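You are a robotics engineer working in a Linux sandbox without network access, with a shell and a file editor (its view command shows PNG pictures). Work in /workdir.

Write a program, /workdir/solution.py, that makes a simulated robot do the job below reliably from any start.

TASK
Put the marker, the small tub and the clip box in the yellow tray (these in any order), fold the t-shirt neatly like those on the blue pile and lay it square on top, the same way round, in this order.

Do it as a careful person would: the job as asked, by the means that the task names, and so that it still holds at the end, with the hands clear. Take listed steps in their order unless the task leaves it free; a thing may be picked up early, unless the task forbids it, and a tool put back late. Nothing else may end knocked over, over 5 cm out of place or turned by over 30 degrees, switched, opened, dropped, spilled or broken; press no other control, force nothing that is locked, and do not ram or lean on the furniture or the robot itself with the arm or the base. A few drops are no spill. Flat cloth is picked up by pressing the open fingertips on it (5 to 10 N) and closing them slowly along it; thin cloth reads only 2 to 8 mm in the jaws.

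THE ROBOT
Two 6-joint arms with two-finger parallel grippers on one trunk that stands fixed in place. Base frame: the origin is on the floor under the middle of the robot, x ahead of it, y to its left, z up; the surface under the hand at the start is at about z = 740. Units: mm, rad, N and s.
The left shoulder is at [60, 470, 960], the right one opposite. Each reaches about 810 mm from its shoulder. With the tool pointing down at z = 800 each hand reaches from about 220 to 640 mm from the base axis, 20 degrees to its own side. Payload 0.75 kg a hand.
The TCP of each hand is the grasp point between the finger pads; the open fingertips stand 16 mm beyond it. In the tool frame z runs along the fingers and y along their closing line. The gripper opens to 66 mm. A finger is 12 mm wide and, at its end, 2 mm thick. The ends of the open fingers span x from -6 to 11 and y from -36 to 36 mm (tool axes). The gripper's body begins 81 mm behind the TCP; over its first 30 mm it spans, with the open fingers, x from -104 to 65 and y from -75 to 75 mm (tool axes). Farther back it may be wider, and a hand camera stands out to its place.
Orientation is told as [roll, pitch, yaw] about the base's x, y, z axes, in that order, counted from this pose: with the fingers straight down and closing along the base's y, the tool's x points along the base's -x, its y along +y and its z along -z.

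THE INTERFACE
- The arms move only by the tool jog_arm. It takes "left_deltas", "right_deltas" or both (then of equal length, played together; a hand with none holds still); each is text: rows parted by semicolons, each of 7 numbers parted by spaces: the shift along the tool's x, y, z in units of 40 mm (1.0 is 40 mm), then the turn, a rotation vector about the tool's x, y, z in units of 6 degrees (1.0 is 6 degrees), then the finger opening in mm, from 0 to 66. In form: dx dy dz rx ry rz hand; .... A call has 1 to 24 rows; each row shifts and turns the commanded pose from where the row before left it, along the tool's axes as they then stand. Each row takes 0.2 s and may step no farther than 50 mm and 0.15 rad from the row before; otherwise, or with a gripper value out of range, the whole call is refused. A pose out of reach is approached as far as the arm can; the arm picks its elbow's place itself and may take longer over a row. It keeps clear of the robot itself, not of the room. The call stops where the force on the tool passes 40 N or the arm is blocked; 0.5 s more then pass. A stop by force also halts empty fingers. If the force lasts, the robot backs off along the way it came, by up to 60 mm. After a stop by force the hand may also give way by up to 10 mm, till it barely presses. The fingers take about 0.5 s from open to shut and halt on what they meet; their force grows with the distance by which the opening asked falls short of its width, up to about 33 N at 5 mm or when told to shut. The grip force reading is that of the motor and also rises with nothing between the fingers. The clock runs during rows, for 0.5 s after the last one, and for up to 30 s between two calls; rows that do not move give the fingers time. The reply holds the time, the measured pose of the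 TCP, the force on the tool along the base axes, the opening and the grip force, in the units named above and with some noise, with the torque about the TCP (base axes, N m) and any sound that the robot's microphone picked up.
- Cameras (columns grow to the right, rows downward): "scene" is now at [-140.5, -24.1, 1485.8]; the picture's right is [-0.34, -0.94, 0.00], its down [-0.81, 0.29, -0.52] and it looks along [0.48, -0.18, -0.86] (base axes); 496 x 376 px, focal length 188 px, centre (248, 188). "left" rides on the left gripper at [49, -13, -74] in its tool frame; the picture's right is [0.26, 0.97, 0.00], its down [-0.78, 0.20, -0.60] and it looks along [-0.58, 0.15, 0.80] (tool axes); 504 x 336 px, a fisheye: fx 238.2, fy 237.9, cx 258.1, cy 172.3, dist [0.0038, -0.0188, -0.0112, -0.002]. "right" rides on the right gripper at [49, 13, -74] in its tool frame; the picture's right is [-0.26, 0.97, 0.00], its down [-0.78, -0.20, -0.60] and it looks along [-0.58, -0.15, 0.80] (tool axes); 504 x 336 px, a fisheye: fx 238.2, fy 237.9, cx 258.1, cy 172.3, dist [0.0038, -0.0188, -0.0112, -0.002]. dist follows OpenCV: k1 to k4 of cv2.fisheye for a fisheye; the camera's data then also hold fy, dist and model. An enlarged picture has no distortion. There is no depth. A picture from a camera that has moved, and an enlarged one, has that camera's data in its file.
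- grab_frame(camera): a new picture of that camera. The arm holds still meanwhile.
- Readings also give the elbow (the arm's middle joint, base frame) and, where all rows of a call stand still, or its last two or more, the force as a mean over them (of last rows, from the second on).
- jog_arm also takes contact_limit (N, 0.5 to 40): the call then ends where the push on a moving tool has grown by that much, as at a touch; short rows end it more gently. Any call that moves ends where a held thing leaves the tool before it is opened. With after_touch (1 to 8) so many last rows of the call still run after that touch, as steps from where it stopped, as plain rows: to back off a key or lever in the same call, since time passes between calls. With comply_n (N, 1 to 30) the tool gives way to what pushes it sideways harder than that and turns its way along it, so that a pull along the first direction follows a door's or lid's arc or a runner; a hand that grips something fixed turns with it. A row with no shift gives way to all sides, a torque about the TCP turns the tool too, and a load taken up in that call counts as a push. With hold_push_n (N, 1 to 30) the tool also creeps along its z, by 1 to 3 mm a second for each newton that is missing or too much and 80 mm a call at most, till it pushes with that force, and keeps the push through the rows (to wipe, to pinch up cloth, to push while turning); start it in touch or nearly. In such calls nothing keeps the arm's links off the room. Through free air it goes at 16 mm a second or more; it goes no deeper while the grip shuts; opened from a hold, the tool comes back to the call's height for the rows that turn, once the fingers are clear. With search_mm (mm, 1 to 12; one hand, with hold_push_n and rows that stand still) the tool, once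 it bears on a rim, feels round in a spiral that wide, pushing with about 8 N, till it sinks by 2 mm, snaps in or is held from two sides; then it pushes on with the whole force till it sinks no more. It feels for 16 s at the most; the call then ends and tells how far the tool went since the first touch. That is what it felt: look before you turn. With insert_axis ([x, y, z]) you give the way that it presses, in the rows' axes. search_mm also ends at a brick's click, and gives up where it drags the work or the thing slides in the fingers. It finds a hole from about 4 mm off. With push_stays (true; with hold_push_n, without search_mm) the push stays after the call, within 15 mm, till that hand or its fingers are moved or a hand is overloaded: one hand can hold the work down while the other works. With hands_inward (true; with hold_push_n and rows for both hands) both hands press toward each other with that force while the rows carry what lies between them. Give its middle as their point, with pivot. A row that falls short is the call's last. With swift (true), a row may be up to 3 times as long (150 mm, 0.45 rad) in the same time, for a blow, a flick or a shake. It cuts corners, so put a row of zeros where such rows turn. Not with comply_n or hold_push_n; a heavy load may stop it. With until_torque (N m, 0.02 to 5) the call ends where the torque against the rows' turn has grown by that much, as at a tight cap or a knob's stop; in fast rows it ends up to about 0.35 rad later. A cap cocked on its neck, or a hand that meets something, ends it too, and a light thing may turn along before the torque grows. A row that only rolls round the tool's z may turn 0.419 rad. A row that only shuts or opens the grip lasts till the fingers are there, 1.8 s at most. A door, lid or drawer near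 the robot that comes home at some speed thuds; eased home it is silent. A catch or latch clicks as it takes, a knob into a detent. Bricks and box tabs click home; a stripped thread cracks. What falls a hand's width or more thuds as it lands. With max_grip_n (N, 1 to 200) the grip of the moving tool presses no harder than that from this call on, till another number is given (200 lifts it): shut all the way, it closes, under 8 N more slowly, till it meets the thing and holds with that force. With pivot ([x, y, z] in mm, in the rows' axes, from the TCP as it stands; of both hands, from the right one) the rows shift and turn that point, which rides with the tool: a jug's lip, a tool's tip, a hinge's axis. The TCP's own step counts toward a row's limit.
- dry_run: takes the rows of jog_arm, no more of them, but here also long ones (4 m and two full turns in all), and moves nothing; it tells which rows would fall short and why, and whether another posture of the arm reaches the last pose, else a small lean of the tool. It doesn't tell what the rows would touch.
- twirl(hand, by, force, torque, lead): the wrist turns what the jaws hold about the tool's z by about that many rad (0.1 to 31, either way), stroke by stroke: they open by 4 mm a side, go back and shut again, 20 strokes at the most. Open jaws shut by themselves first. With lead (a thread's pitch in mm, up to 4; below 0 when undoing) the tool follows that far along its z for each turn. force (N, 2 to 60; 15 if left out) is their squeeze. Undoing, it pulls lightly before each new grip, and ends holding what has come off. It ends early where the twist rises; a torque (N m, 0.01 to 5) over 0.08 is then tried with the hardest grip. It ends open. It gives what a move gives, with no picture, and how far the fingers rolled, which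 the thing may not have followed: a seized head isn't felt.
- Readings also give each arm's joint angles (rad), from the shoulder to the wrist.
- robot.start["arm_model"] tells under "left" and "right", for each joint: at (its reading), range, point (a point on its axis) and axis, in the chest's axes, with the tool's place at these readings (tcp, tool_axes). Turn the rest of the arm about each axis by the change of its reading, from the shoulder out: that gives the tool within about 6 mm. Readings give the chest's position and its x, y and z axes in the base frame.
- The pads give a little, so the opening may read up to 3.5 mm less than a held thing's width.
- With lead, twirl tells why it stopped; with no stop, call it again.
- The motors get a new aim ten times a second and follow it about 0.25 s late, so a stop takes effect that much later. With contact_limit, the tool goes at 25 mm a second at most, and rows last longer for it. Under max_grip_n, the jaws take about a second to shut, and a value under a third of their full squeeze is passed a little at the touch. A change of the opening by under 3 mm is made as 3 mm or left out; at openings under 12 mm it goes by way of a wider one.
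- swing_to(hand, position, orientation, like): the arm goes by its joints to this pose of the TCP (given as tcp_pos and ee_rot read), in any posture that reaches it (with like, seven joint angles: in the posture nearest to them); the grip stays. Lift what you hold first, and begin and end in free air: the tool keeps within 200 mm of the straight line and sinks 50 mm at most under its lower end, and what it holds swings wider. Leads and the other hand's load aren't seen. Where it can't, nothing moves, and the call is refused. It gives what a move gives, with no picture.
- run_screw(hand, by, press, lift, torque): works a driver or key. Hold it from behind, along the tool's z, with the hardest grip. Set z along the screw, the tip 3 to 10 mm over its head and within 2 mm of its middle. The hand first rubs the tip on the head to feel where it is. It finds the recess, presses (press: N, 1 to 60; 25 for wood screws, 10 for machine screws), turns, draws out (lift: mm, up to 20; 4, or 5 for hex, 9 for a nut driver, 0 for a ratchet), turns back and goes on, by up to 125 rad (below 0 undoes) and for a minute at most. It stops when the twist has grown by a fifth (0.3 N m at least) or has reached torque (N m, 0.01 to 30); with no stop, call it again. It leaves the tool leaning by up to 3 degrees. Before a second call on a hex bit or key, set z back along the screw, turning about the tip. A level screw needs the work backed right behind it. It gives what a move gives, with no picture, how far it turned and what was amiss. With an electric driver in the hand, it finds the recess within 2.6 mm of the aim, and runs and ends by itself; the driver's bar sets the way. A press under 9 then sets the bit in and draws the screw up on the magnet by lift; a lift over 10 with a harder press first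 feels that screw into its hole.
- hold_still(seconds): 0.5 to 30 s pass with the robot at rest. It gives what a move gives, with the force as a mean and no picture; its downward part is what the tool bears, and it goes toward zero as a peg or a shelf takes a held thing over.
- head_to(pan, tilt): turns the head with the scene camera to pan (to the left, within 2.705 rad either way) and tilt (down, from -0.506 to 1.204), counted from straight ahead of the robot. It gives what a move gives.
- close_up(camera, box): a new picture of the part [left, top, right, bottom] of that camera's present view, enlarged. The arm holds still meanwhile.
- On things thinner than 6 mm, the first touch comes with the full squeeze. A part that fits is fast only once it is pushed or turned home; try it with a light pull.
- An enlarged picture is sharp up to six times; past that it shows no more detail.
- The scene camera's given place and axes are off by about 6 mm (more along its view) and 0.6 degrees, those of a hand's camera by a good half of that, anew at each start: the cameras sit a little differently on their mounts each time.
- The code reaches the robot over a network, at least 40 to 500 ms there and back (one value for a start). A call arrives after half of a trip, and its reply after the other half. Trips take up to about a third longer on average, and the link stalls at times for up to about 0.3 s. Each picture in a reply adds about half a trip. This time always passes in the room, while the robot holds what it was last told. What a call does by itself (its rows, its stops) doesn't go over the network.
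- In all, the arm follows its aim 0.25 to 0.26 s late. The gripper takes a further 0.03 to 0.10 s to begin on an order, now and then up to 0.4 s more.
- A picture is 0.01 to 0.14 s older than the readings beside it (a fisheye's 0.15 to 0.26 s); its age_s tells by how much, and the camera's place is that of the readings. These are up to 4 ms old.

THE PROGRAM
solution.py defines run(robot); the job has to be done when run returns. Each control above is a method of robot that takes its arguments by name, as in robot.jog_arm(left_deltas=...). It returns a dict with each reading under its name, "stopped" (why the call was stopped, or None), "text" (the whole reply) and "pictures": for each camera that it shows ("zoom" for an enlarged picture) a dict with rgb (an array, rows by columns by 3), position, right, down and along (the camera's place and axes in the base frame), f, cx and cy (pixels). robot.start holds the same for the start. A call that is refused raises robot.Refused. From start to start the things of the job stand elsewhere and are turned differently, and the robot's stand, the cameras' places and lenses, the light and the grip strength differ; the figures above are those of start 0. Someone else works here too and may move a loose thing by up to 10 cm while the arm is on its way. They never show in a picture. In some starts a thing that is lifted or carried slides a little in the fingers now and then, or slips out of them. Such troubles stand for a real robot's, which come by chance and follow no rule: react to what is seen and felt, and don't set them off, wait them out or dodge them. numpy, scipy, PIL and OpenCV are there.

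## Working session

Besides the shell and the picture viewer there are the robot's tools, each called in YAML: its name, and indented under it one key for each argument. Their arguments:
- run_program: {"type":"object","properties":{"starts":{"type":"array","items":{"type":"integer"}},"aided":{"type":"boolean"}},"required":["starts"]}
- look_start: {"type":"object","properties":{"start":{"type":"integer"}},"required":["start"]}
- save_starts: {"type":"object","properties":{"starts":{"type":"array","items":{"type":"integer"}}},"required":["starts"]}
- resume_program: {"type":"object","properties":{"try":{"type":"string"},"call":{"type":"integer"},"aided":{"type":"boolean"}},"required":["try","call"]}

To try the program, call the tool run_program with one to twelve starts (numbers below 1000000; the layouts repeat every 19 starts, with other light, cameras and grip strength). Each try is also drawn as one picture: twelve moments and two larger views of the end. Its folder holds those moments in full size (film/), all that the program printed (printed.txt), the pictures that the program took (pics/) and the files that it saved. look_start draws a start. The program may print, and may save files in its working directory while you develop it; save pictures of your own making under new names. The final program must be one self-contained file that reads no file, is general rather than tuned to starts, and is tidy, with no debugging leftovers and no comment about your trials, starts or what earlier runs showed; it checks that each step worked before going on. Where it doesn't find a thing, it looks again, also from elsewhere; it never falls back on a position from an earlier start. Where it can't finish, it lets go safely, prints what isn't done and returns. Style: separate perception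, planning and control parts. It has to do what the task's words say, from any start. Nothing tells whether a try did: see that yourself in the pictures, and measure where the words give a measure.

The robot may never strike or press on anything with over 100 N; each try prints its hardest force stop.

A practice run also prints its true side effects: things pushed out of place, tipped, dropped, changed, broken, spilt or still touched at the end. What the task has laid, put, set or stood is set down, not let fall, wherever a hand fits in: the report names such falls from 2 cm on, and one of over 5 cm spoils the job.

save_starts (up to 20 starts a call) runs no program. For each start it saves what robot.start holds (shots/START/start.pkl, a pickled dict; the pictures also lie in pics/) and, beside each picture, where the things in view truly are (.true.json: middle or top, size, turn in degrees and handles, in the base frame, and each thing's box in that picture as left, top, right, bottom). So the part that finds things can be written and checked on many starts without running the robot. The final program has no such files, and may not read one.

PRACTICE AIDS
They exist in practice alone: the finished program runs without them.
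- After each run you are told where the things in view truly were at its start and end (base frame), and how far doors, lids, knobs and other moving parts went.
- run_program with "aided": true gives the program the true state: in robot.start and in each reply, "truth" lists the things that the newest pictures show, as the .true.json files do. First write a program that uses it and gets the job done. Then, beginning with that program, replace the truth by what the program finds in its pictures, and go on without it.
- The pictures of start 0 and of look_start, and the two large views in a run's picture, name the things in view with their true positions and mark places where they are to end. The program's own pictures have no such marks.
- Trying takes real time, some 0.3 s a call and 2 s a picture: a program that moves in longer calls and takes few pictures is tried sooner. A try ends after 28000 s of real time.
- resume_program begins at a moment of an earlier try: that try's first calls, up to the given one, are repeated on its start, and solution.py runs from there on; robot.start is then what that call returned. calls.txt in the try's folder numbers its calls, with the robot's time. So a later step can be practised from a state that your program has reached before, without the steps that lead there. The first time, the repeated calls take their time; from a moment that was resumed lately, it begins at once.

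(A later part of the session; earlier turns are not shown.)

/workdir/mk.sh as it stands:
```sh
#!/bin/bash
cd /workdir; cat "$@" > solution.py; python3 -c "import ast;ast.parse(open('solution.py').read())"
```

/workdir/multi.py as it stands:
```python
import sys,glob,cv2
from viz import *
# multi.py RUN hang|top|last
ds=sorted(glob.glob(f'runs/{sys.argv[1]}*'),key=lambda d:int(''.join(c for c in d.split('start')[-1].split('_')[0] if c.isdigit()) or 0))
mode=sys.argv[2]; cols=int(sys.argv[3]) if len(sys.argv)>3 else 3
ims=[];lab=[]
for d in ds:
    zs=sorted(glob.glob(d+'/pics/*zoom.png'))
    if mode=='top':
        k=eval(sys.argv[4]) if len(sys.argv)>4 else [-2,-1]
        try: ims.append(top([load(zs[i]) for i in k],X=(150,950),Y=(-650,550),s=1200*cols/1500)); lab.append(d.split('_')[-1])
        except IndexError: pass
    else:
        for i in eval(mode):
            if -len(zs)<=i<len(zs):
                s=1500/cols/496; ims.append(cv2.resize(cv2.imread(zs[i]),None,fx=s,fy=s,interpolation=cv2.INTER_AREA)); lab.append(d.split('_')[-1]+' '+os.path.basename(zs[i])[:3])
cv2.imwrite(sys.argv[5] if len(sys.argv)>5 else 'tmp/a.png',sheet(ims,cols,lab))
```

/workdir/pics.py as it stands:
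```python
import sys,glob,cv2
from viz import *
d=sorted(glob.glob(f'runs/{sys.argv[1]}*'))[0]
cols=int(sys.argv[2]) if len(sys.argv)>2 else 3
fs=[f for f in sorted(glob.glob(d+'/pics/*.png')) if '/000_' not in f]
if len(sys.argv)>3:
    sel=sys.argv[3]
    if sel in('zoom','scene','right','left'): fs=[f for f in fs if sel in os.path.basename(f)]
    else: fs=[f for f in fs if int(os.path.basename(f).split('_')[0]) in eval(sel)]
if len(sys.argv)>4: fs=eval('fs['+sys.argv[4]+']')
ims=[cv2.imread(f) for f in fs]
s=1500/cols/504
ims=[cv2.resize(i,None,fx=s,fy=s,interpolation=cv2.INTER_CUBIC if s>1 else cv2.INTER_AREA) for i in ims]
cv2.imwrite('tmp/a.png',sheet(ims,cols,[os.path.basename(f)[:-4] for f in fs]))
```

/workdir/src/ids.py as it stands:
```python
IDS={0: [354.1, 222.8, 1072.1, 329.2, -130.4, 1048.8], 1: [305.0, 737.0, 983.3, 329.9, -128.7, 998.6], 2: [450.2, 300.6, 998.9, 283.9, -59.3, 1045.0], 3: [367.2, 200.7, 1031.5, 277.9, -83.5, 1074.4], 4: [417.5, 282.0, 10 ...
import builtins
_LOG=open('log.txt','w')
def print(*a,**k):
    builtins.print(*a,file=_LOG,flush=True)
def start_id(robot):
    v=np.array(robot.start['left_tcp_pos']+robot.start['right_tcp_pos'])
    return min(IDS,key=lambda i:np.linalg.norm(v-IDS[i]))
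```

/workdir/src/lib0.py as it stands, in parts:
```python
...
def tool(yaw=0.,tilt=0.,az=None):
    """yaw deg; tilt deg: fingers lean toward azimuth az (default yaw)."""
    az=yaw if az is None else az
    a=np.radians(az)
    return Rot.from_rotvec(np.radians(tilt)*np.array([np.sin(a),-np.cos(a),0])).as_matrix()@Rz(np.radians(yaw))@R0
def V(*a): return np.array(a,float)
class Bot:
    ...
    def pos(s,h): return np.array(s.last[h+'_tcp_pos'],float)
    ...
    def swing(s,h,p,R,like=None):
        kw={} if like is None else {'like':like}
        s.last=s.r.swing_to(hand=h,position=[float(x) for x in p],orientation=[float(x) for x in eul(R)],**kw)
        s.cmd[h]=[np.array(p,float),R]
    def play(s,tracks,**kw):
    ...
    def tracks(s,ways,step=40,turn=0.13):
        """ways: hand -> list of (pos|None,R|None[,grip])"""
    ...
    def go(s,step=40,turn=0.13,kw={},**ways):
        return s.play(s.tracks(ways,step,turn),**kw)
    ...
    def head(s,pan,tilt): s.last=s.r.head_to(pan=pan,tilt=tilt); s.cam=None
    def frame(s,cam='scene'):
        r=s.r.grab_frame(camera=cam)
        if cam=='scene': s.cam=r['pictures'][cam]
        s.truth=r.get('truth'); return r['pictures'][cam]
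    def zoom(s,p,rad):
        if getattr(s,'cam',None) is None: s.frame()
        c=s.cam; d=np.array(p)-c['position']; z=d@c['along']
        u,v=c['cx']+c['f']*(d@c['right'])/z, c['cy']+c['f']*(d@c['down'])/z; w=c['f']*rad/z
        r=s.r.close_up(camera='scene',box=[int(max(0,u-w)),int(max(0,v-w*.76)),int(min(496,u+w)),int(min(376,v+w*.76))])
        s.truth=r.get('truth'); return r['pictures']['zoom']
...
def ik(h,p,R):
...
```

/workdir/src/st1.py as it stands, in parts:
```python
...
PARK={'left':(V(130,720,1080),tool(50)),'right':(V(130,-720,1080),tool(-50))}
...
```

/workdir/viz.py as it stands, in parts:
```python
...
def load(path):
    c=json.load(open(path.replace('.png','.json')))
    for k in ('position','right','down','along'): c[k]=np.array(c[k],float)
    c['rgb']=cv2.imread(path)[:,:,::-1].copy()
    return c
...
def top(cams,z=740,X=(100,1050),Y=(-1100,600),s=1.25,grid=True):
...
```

View /workdir/start0/pics/000_scene.png

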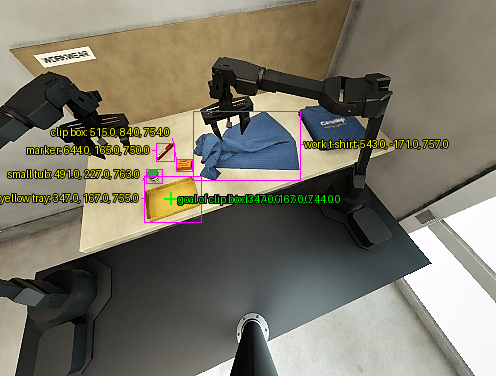

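```bash
cd /workdir && ls runs runs/003_start0/pics | head -80; python3 -c "
from viz import *
d='runs/003_start0/pics/'
cams=[load(d+n+'.png') for n in ('012_zoom','011_zoom','013_zoom','014_zoom')]
cv2.imwrite('tmp/a.png',top(cams,X=(150,1000),Y=(-1050,600),s=1.1))
"; cat shots/0/pics/000_scene.true.json
```

```text
runs:
002_start1
003_start0
004_start0
005_start0
005_start5
005_start8
006_start0
006_start2
006_start3
006_start4
006_start6
006_start7
007_start0
007_start10
007_start11
007_start12
007_start2
007_start3
007_start4
007_start6
007_start7
007_start9

runs/003_start0/pics:
000_left.json
000_left.png
000_right.json
000_right.png
000_scene.json
000_scene.png
010_scene.json
010_scene.png
011_zoom.json
011_zoom.png
012_zoom.json
012_zoom.png
013_zoom.json
013_zoom.png
014_zoom.json
014_zoom.png
016_right.json
016_right.png
017_zoom.json
017_zoom.png
{"time_s": 0.0, "things": [{"name": "marker", "centre": [644.0, 165.0, 750.0], "size": [120.0, 20.0, 20.0], "yaw": -50.0, "tilt": 0, "foot_top_z": [740.0, 760.0], "box": [156, 143, 174, 161]}, {"name": "yellow tray", "top": [347.0, 167.0, 744.0], "size": [210.0, 140.0], "yaw": -89.0}, {"name": "small tub", "centre": [491.0, 227.0, 763.0], "size": [52.0, 52.0, 47.0], "yaw": -79.0, "tilt": 0, "foot_top_z": [740.0, 787.0], "box": [146, 169, 162, 183]}, {"name": "clip box", "centre": [515.0, 84.0, 754.0], "size": [70.0, 45.0, 28.0], "yaw": -105.0, "tilt": 0, "foot_top_z": [740.0, 768.0], "box": [176, 159, 192, 171]}, {"name": "work t-shirt", "centre": [543.0, -171.0, 757.0], "corners": [[378.0, -31.0, 749.0], [291.0, -436.0, 742.0], [769.0, -450.0, 742.0], [664.0, 1.0, 742.0]], "top_z": 820.0, "own_corners": [[769.0, -450.0, 742.0], [291.0, -436.0, 742.0], [457.0, 14.0, 743.0], [637.0, -1.0, 741.0]], "lies_open": 0.49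, "neck": [566.0, -48.0, 776.0], "box": [193, 111, 300, 180]}, {"name": "yellow tray", "centre": [347.0, 167.0, 755.0], "size": [220.0, 150.0, 30.0], "yaw": -89.0, "tilt": 0, "foot_top_z": [740.0, 770.0], "box": [144, 176, 201, 222]}]}
```

View /workdir/tmp/a.png

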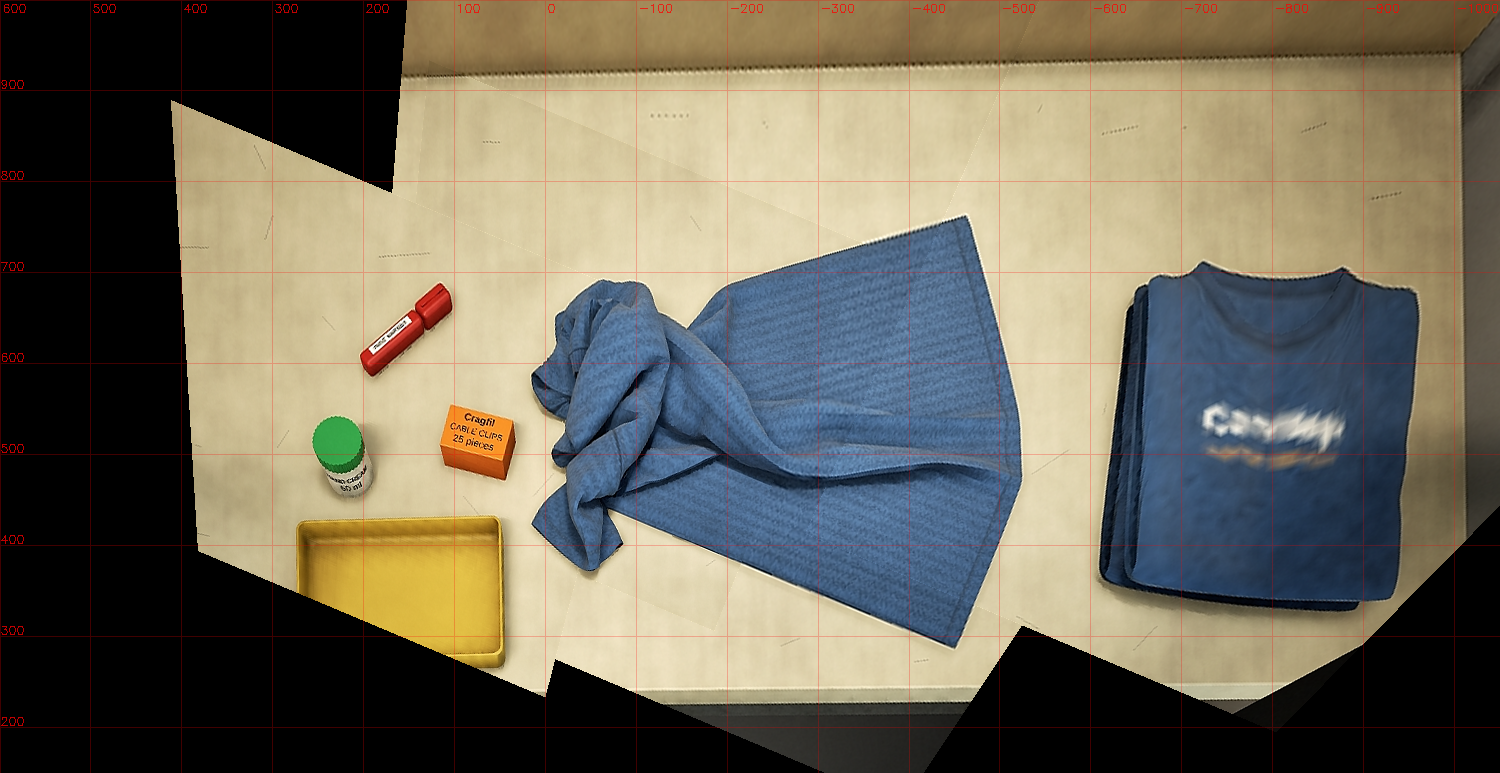

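```bash
cd /workdir && python3 pics.py 004 3 zoom && cp tmp/a.png tmp/b.png && python3 multi.py 006 top 3
```

```text
(no output)
```

View /workdir/tmp/b.png

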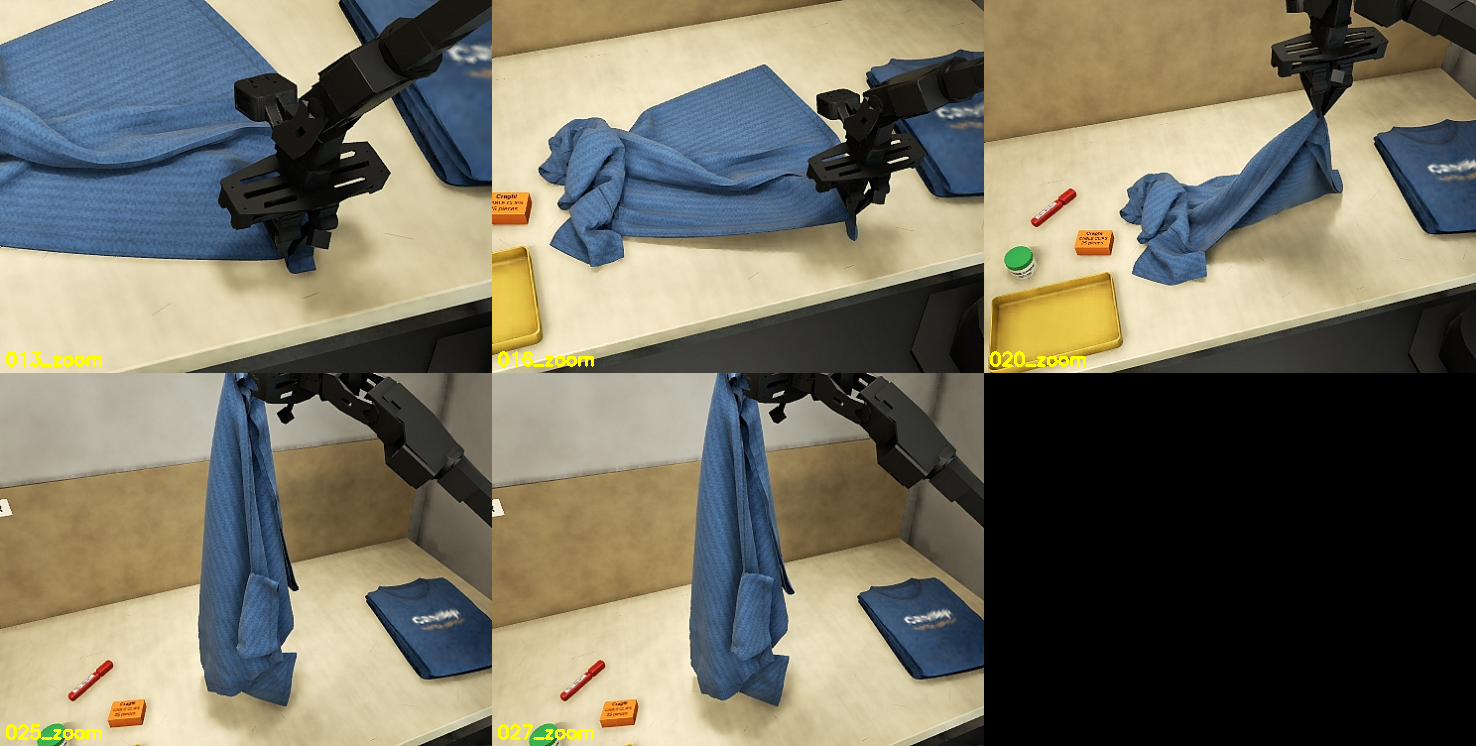

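View /workdir/tmp/a.png

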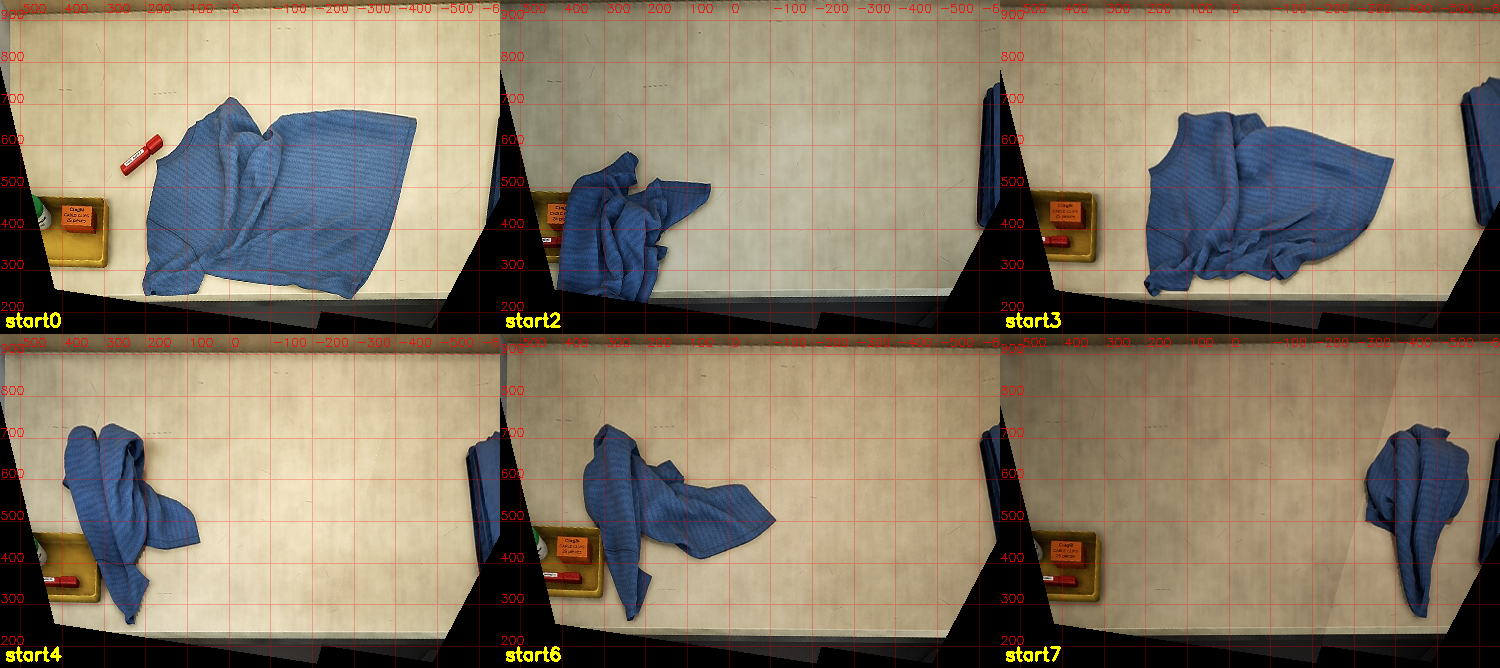

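```bash
cd /workdir && cat > src/e5.py <<'EOF'
def tips(b,h,w=66):
    p,R=b.pos(h),b.R(h)
    return np.array([(p+R@V(0,s*w/2,16))[2] for s in(1,-1)])
def rolled(R,a):
    ax=np.cross(R[:,1],V(0,0,1)); ax/=np.linalg.norm(ax)
    return Rot.from_rotvec(np.radians(a)*ax).as_matrix()@R
def probe(b,h,xy,yaw,tilt):
    R=tool(yaw,tilt); p=V(*xy,758)
    b.go(step=49,turn=.145,**{h:[(V(*b.cmd[h][0][:2],max(900,b.cmd[h][0][2])),None),(p+V(0,0,150),R),(p+V(0,0,25),rolled(R,8))]})
    b.go(step=6,kw=dict(contact_limit=4),**{h:[(b.cmd[h][0]+V(0,0,-45),None)]})
    print('PROBE',h,xy,yaw,tilt,'touch',np.round(tips(b,h),1),b.last['stopped'],b.last['t'])
    for a in (8,-8,8,-8,0):
        c=b.cmd[h][0]; Q=rolled(R,a)
        b.play({h:b.tracks({h:[(c,Q)]},turn=.1)[h]+[(c,Q,66)]*3},hold_push_n=8)
        print('   roll',a,np.round(tips(b,h),1),'cmdz',round(b.cmd[h][0][2]-b.pos(h)[2],1),b.last[h+'_force'],b.last[h+'_ft_torque'],b.last['t'],b.last['stopped'])
    print(b.last['text'][-400:])
    c=b.cmd[h][0]; Q=b.cmd[h][1]
    for i in range(2):
        b.play({h:[(c,Q,66)]*8},hold_push_n=12,comply_n=3)
        print('   comply',np.round(tips(b,h),1),b.last[h+'_force'],b.last[h+'_ft_torque'],b.last['t'],b.last['stopped'])
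    print(b.last['text'][-400:])
    b.go(**{h:[(c+V(0,0,40),Q)]})
    b.frame(h)
    b.go(**{h:[(c+V(0,0,160),Q)]})
    b.frame(h)
def run(robot):
    b=Bot(robot)
    b.swing('right',*PARK['right']); b.swing('left',*PARK['left'])
    b.head(-0.15,0.85); b.frame()
    for p in ((560,300,740),(560,-100,740),(560,-480,740),(560,-780,740)): b.zoom(p,380)
    for h,s in (('left',1),('right',-1)):
        first=True
        for x,y,z,yaw,t in ((350,400,1000,0,0),(350,400,1000,-50,0),(450,300,950,0,-20),(550,400,950,0,0),(550,300,1000,50,0),(550,300,1000,-70,0),(400,100,1000,-45,0),(300,0,1000,0,0),(650,400,980,0,20),(550,50,1000,-40,25),(300,-150,1000,-65,30),(300,300,900,-10,0)):
            p=V(x,s*y,z); R=tool(s*yaw,t)
            if first: b.swing(h,p,R); first=False
            else: b.go(step=49,turn=.145,**{h:[(p,R)]})
            b.play({h:[(p,R,66)]}); b.frame(h)
            print('POSE',h,x,y,z,yaw,t,b.last[h+'_tcp_pos'],b.last[h+'_ee_rot'],b.last[h+'_joint angles'],np.round(np.degrees(ik(h,p,R)[1]),0))
        if h=='left':
            for a in (((420,420),0,0),((620,400),0,0),((760,380),-8,40),((280,-160),-70,35),((420,420),-60,0)): probe(b,h,*a)
        else:
            for a in (((290,-200),45,0),((280,-60),60,0),((280,-60),0,0),((740,-200),22,45)): probe(b,h,*a)
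        b.go(**{h:[(b.cmd[h][0]+V(0,0,60),None)]})
        b.swing(h,*PARK[h])
EOF
./mk.sh src/lib0.py src/ids.py src/st1.py src/e5.py
```

```text
(no output)
```

run_program:
  starts: [0,5,8,3]
  aided: true

```text
start 0: the program ran to its end; ended at 285 s after 201 calls; force stops 2, the hardest at 45 N; side effects: none; picture: runs/008_start0/film.png
truly, at the start (base frame, mm): marker middle [644.0, 165.0, 750.0], turned -50.0 degrees; yellow tray top [347.0, 167.0, 744.0], turned -89.0 degrees; small tub middle [491.0, 227.0, 763.0], turned -79.0 degrees; clip box middle [515.0, 84.0, 754.0], turned -105.0 degrees; work t-shirt middle [543.0, -171.0, 757.0], its own corners (two of the hem, then the upper outer ends) [[769.0, -450.0, 742.0], [291.0, -436.0, 742.0], [457.0, 14.0, 743.0], [637.0, -1.0, 741.0]], the middle of its top edge [566.0, -48.0, 776.0], 49% lying open; yellow tray middle [347.0, 167.0, 755.0], turned -89.0 degrees
truly, at the end (base frame, mm): marker middle [644.0, 165.0, 750.0], turned -50.0 degrees; yellow tray top [347.0, 167.0, 744.0], turned -89.0 degrees; small tub middle [491.0, 227.0, 763.0], turned -79.0 degrees; clip box middle [515.0, 84.0, 754.0], turned -105.0 degrees; work t-shirt middle [543.0, -171.0, 757.0], its own corners (two of the hem, then the upper outer ends) [[769.0, -450.0, 742.0], [291.0, -436.0, 742.0], [457.0, 14.0, 743.0], [637.0, -1.0, 741.0]], the middle of its top edge [566.0, -48.0, 776.0], 49% lying open

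start 5: the program ran to its end; ended at 331 s after 201 calls; force stops 0; side effects: none; picture: runs/008_start5/film.png
truly, at the start (base frame, mm): marker middle [654.0, 100.0, 750.0], turned -79.0 degrees; yellow tray top [372.0, 147.0, 744.0], turned -89.0 degrees; small tub middle [512.0, 208.0, 763.0], turned -58.0 degrees; clip box middle [518.0, 118.0, 754.0], turned -90.0 degrees; work t-shirt middle [543.0, -171.0, 757.0], its own corners (two of the hem, then the upper outer ends) [[769.0, -450.0, 742.0], [291.0, -436.0, 742.0], [457.0, 14.0, 743.0], [637.0, -1.0, 741.0]], the middle of its top edge [566.0, -48.0, 776.0], 49% lying open; yellow tray middle [372.0, 147.0, 755.0], turned -89.0 degrees
truly, at the end (base frame, mm): marker middle [654.0, 100.0, 750.0], turned -79.0 degrees; yellow tray top [372.0, 147.0, 744.0], turned -89.0 degrees; small tub middle [512.0, 208.0, 763.0], turned -58.0 degrees; clip box middle [518.0, 118.0, 754.0], turned -90.0 degrees; work t-shirt middle [543.0, -171.0, 757.0], its own corners (two of the hem, then the upper outer ends) [[769.0, -450.0, 742.0], [291.0, -436.0, 742.0], [457.0, 14.0, 743.0], [637.0, -1.0, 741.0]], the middle of its top edge [566.0, -48.0, 776.0], 49% lying open

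start 8: the program ran to its end; ended at 253 s after 201 calls; force stops 0; side effects: none; picture: runs/008_start8/film.png
truly, at the start (base frame, mm): marker middle [607.0, 118.0, 750.0], turned -75.0 degrees; yellow tray top [351.0, 147.0, 744.0], turned -90.0 degrees; small tub middle [510.0, 242.0, 763.0], turned -72.0 degrees; clip box middle [497.0, 83.0, 754.0], turned -129.0 degrees; work t-shirt middle [543.0, -171.0, 757.0], its own corners (two of the hem, then the upper outer ends) [[769.0, -450.0, 742.0], [291.0, -436.0, 742.0], [457.0, 14.0, 743.0], [637.0, -1.0, 741.0]], the middle of its top edge [566.0, -48.0, 776.0], 49% lying open; yellow tray middle [351.0, 147.0, 755.0], turned -90.0 degrees
truly, at the end (base frame, mm): marker middle [607.0, 118.0, 750.0], turned -75.0 degrees; yellow tray top [351.0, 147.0, 744.0], turned -90.0 degrees; small tub middle [510.0, 242.0, 763.0], turned -72.0 degrees; clip box middle [497.0, 83.0, 754.0], turned -129.0 degrees; work t-shirt middle [543.0, -171.0, 757.0], its own corners (two of the hem, then the upper outer ends) [[769.0, -450.0, 742.0], [291.0, -436.0, 742.0], [457.0, 14.0, 743.0], [637.0, -1.0, 741.0]], the middle of its top edge [566.0, -48.0, 776.0], 49% lying open

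start 3: the program ran to its end; ended at 255 s after 201 calls; force stops 1, the hardest at 40 N; side effects: none; picture: runs/008_start3/film.png
truly, at the start (base frame, mm): marker middle [569.0, 117.0, 750.0], turned -92.0 degrees; yellow tray top [346.0, 233.0, 744.0], turned -90.0 degrees; small tub middle [494.0, 239.0, 763.0], turned -80.0 degrees; clip box middle [497.0, 126.0, 754.0], turned -131.0 degrees; work t-shirt middle [543.0, -171.0, 757.0], its own corners (two of the hem, then the upper outer ends) [[769.0, -450.0, 742.0], [291.0, -436.0, 742.0], [457.0, 14.0, 743.0], [637.0, -1.0, 741.0]], the middle of its top edge [566.0, -48.0, 776.0], 49% lying open; yellow tray middle [346.0, 233.0, 755.0], turned -90.0 degrees
truly, at the end (base frame, mm): marker middle [569.0, 117.0, 750.0], turned -92.0 degrees; yellow tray top [346.0, 233.0, 744.0], turned -90.0 degrees; small tub middle [494.0, 239.0, 763.0], turned -80.0 degrees; clip box middle [497.0, 126.0, 754.0], turned -131.0 degrees; work t-shirt middle [543.0, -171.0, 757.0], its own corners (two of the hem, then the upper outer ends) [[769.0, -450.0, 742.0], [291.0, -436.0, 742.0], [457.0, 14.0, 743.0], [637.0, -1.0, 741.0]], the middle of its top edge [566.0, -48.0, 776.0], 49% lying open
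```

```bash
cd /workdir; grep -v POSE runs/008_start0/log.txt | cut -c1-260 | head -32; for s in 0 5 8 3; do echo == $s; grep -E "PROBE|roll|comply" runs/008_start$s/log.txt | python3 -c "
import sys,re
row=''
for l in sys.stdin:
    m=re.search(r'\[\s*([\d.]+)\s+([\d.]+)\s*\]',l)
    if l.startswith('PROBE'): print(row); row=l.split('touch')[0][6:].ljust(26)
    if m: a,b=float(m[1]),float(m[2]); row+=' %5.1f/%5.1f'%(a-740,b-740)
print(row)"; done
```

```text
PROBE left (420, 420) 0 0 touch [749.7 740.6] stopped in row 6 (left hand): the force on the tool changed by as much as was asked; the commanded pose now lies on the row's line, as far along as the tool got 57.7
   roll 8 [749.5 740.4] cmdz 0.2 [-8.3, -0.4, 16.1] [-0.39, 0.46, -0.16] 59.2 None
   roll -8 [739.8 749.2] cmdz 0.7 [-0.7, 2.4, 14.4] [0.6, 0.24, 0.02] 61.1 None
   roll 8 [749.2 740.5] cmdz 0.3 [-9.2, 0.7, 14.8] [-0.55, 0.17, -0.26] 63.1 None
   roll -8 [740.  749.1] cmdz 0.6 [0.1, 1.6, 11.9] [0.55, 0.06, 0.03] 65.0 None
   roll 0 [740.9 741.3] cmdz 3.9 [-11.4, 2.2, 19.1] [-0.58, 0.36, -0.19] 66.7 None
ht_ft_torque: [0.04, 0.01, -0.01]
right_gripper_width: 65.9
right_finger_force: 0.0
right_joint angles: [-1.297, -0.314, 0.0, 1.848, -0.002, 1.627, -0.424]
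right_elbow: [50.0, -435.1, 1264.0]
left joints allow a turn about the tool's z of: [3.142, -2.793]
chest position: [-0.5, -0.3, 960.1]
chest axes: [[1.0, 0.0, 0.0004], [0.0, 1.0, 0.0002], [-0.0004, -0.0002, 1.0]]
head pan, tilt: [-0.15, 0.848]
   comply [739.  741.6] [-1.2, 2.3, 15.4] [0.61, 0.27, -0.06] 69.1 None
   comply [739.  742.1] [-7.9, 1.1, 18.2] [0.63, 0.2, 0.03] 71.4 None
t_ft_torque: [0.03, -0.03, -0.02]
right_gripper_width: 65.9
right_finger_force: 0.0
right_joint angles: [-1.297, -0.316, 0.0, 1.848, -0.002, 1.627, -0.424]
right_elbow: [50.0, -435.1, 1264.0]
left joints allow a turn about the tool's z of: [2.967, -2.967]
chest position: [-0.4, -0.3, 960.1]
chest axes: [[1.0, 0.0, 0.0004], [0.0, 1.0, 0.0002], [-0.0004, -0.0002, 1.0]]
head pan, tilt: [-0.15, 0.848]
PROBE left (620, 400) 0 0 touch [746.6 740.9] stopped in row 4 (left hand): the force on the tool changed by as much as was asked; the commanded pose now lies on the row's line, as far along as the tool got 78.6
   roll 8 [746.6 740.9] cmdz 0.0 [-10.8, 2.2, 8.3] [-0.1, 0.29, -0.2] 80.2 None
   roll -8 [740.2 752.4] cmdz -2.3 [-1.3, 1.7, 12.4] [0.54, 0.04, 0.16] 82.1 None
   roll 8 [746.4 740.9] cmdz 0.1 [-16.2, 2.1, 12.6] [-0.39, 0.17, -0.35] 84.0 None
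   roll -8 [740.1 752.2] cmdz -2.2 [6.1, 1.0, 13.4] [0.61, 0.29, 0.04] 86.0 None
   roll 0 [738.4 742.2] cmdz 3.4 [-13.3, 2.2, 9.5] [-0.01, 0.14, 0.11] 87.7 None
== 0

left (420, 420) 0 0          9.7/  0.6   9.5/  0.4  -0.2/  9.2   9.2/  0.5   0.0/  9.1   0.9/  1.3  -1.0/  1.6  -1.0/  2.1
left (620, 400) 0 0          6.6/  0.9   6.6/  0.9   0.2/ 12.4   6.4/  0.9   0.1/ 12.2  -1.6/  2.2  -1.9/  1.9  -1.7/  2.1
left (760, 380) -8 40       12.1/  7.0  12.3/  7.2   5.7/  9.4   8.4/  7.9   6.2/  8.2   7.8/  7.3   7.8/  7.2   7.8/  7.2
left (280, -160) -70 35     19.9/  9.3  19.8/  9.3   9.6/ 17.3  16.6/ 10.6  10.8/ 23.4   9.0/ 12.7   8.7/ 11.3   8.7/ 11.6
left (420, 420) -60 0        6.4/  0.9   6.3/  0.8   0.6/ 12.3   5.5/  0.8   0.6/ 12.4  -0.3/  4.0  -0.4/  3.4  -0.6/  2.5
right (290, -200) 45 0      10.3/  1.2  10.4/  1.2   1.8/ 11.2  10.0/  1.1   1.8/ 10.7   2.0/  2.2   2.1/  0.5   1.9/  0.9
right (280, -60) 60 0       11.9/  2.0  11.8/  1.9   2.2/ 10.4  11.5/  1.8   2.2/ 10.4   1.7/  0.9   1.0/  0.8  -0.1/  0.7
right (280, -60) 0 0        10.3/  2.1  10.2/  2.0   2.5/ 11.4  10.0/  2.0   2.4/ 11.1   2.4/  3.4   2.3/  2.9   2.3/  2.7
right (740, -200) 22 45     37.7/ 30.3  37.1/ 29.7  28.8/ 25.5  30.5/ 24.9  26.7/ 24.4  25.8/ 21.7  25.5/ 21.3  25.4/ 21.2
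== 5

left (420, 420) 0 0          9.3/  0.1   9.2/  0.0  -0.5/  8.4   8.8/ -0.3  -0.5/  8.8  -0.7/ -0.3  -0.4/ -0.2  -0.9/  0.1
left (620, 400) 0 0          8.0/  0.0   7.7/ -0.2  -0.6/  9.3   6.9/ -0.5  -0.5/  9.4  -1.3/ -0.1  -1.3/ -0.1  -1.2/ -0.2
left (760, 380) -8 40       16.1/  8.4  16.6/  8.3   5.0/ 10.2  12.7/  7.7   6.4/  9.0   7.4/  8.1   7.3/  8.1   7.3/  8.0
left (280, -160) -70 35     23.7/ 13.6  23.9/ 13.8  10.8/ 19.0  23.6/ 13.9  11.1/ 19.4  15.0/ 14.2  13.6/ 14.3  13.1/ 14.3
left (420, 420) -60 0        7.6/  0.0   7.4/ -0.3  -0.5/  8.8   7.3/ -0.1  -0.4/  9.3  -0.6/  1.6  -0.8/  1.2  -0.7/  1.1
right (290, -200) 45 0      10.3/  1.1  10.2/  0.9   1.6/ 10.8   9.8/  1.1   1.5/ 10.4   1.1/  1.7   1.2/  0.6   1.2/  0.8
right (280, -60) 60 0       11.2/  1.7  11.4/  2.0   2.5/ 11.2  11.2/  2.0   2.7/ 11.2   2.0/  1.8   2.0/  1.4   2.0/  1.4
right (280, -60) 0 0        12.2/  2.0  12.0/  2.0   2.3/  9.5  12.0/  1.8   2.3/  9.5   2.6/  2.0   2.6/  1.6   2.6/  1.4
right (740, -200) 22 45     39.0/ 30.4  38.1/ 29.5  32.9/ 28.7  33.5/ 27.0  28.7/ 25.9  29.2/ 24.9  29.1/ 24.7  29.0/ 24.6
== 8

left (420, 420) 0 0          8.6/ -0.7   8.7/ -0.6  -0.1/  8.8   8.1/ -0.8  -0.4/  8.7   0.0/  0.2   0.3/ -1.6   0.5/ -1.5
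left (620, 400) 0 0         10.6/ -0.6  10.4/ -0.6  -0.1/  6.8   9.9/ -0.7  -0.1/  6.8   0.9/ -1.1   1.6/ -1.6   1.0/ -1.9
left (760, 380) -8 40       15.6/  3.5  15.9/  3.9  11.0/  3.9  12.4/  3.2   7.8/  2.7  10.3/  3.5   9.9/  3.0   9.8/  2.9
left (280, -160) -70 35     12.7/  1.1  13.2/  1.6   8.4/  2.1  10.1/  1.6   4.2/ -0.1   6.6/  0.2   6.6/  0.2   6.6/  0.2
left (420, 420) -60 0       15.6/  0.1  15.6/ -0.1  -0.4/  2.5  14.5/ -0.1  -0.6/  2.0   5.0/ -0.7   4.4/ -0.8   2.0/ -1.0
right (290, -200) 45 0       9.5/  0.4   9.6/  0.5   0.3/  9.6   9.4/  0.3   0.5/  9.6   0.8/  1.0   1.1/ -0.1   1.1/ -0.1
right (280, -60) 60 0        9.8/ -0.2   9.6/ -0.3 -10.3/ -1.9   9.1/ -0.4  -0.8/  7.6  -0.7/ -1.3  -1.5/ -1.3  -2.1/ -1.3
right (280, -60) 0 0         8.5/ -0.1   8.4/ -0.2  -0.7/  8.0   8.5/  0.2  -0.5/  8.1  -0.9/ -0.1  -0.9/ -0.1  -1.1/ -0.1
right (740, -200) 22 45     27.9/ 20.0  28.4/ 20.6  24.1/ 20.1  25.3/ 19.1  22.4/ 19.6  22.7/ 18.5  22.7/ 18.1  22.3/ 17.7
== 3

left (420, 420) 0 0          8.8/ -0.3   8.8/ -0.1   0.1/  9.8   8.2/ -0.4   0.0/  9.6   0.7/  1.1   1.1/ -0.7   1.0/ -0.6
left (620, 400) 0 0         10.8/ -0.1  10.6/  0.0   0.0/  7.2  10.4/ -0.2   0.0/  7.2   0.8/ -0.8   0.7/ -0.9   0.7/ -0.9
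left (760, 380) -8 40        8.5/ -2.5   8.6/ -2.4   1.5/ -3.0   4.3/ -2.4   1.3/ -2.0   1.8/ -3.0   1.4/ -3.4   1.3/ -3.5
left (280, -160) -70 35      3.5/ -7.2   3.4/ -7.3  -3.2/ -7.4  -1.2/ -7.8  -6.5/ -6.9  -5.9/ -8.1  -6.1/ -8.3  -6.1/ -8.3
left (420, 420) -60 0       19.8/  8.0  11.9/  0.1  -0.7/  5.6  11.3/  0.2  -0.6/  6.0   2.5/  0.9   1.9/  1.1   0.7/  1.3
right (290, -200) 45 0       9.0/ -0.3   8.9/ -0.4  -0.3/  8.6   8.6/ -0.3  -0.2/  8.9  -0.5/ -0.3  -0.4/ -0.6  -0.5/ -0.7
right (280, -60) 60 0        9.0/ -0.1   9.1/  0.2   0.1/  9.3   8.7/ -0.2  -0.1/  9.0  -0.2/  0.0   0.1/ -0.3  -0.1/ -0.3
right (280, -60) 0 0         8.8/ -0.1   8.7/ -0.2  -0.1/  8.3   8.5/ -0.1  -0.2/  8.3  -0.2/  0.4  -0.2/  0.2  -0.3/ -0.1
right (740, -200) 22 45     40.4/ 32.6  37.5/ 29.6  33.8/ 30.2  32.0/ 26.1  28.3/ 26.0  29.5/ 25.5  27.0/ 23.0  26.8/ 22.8
```

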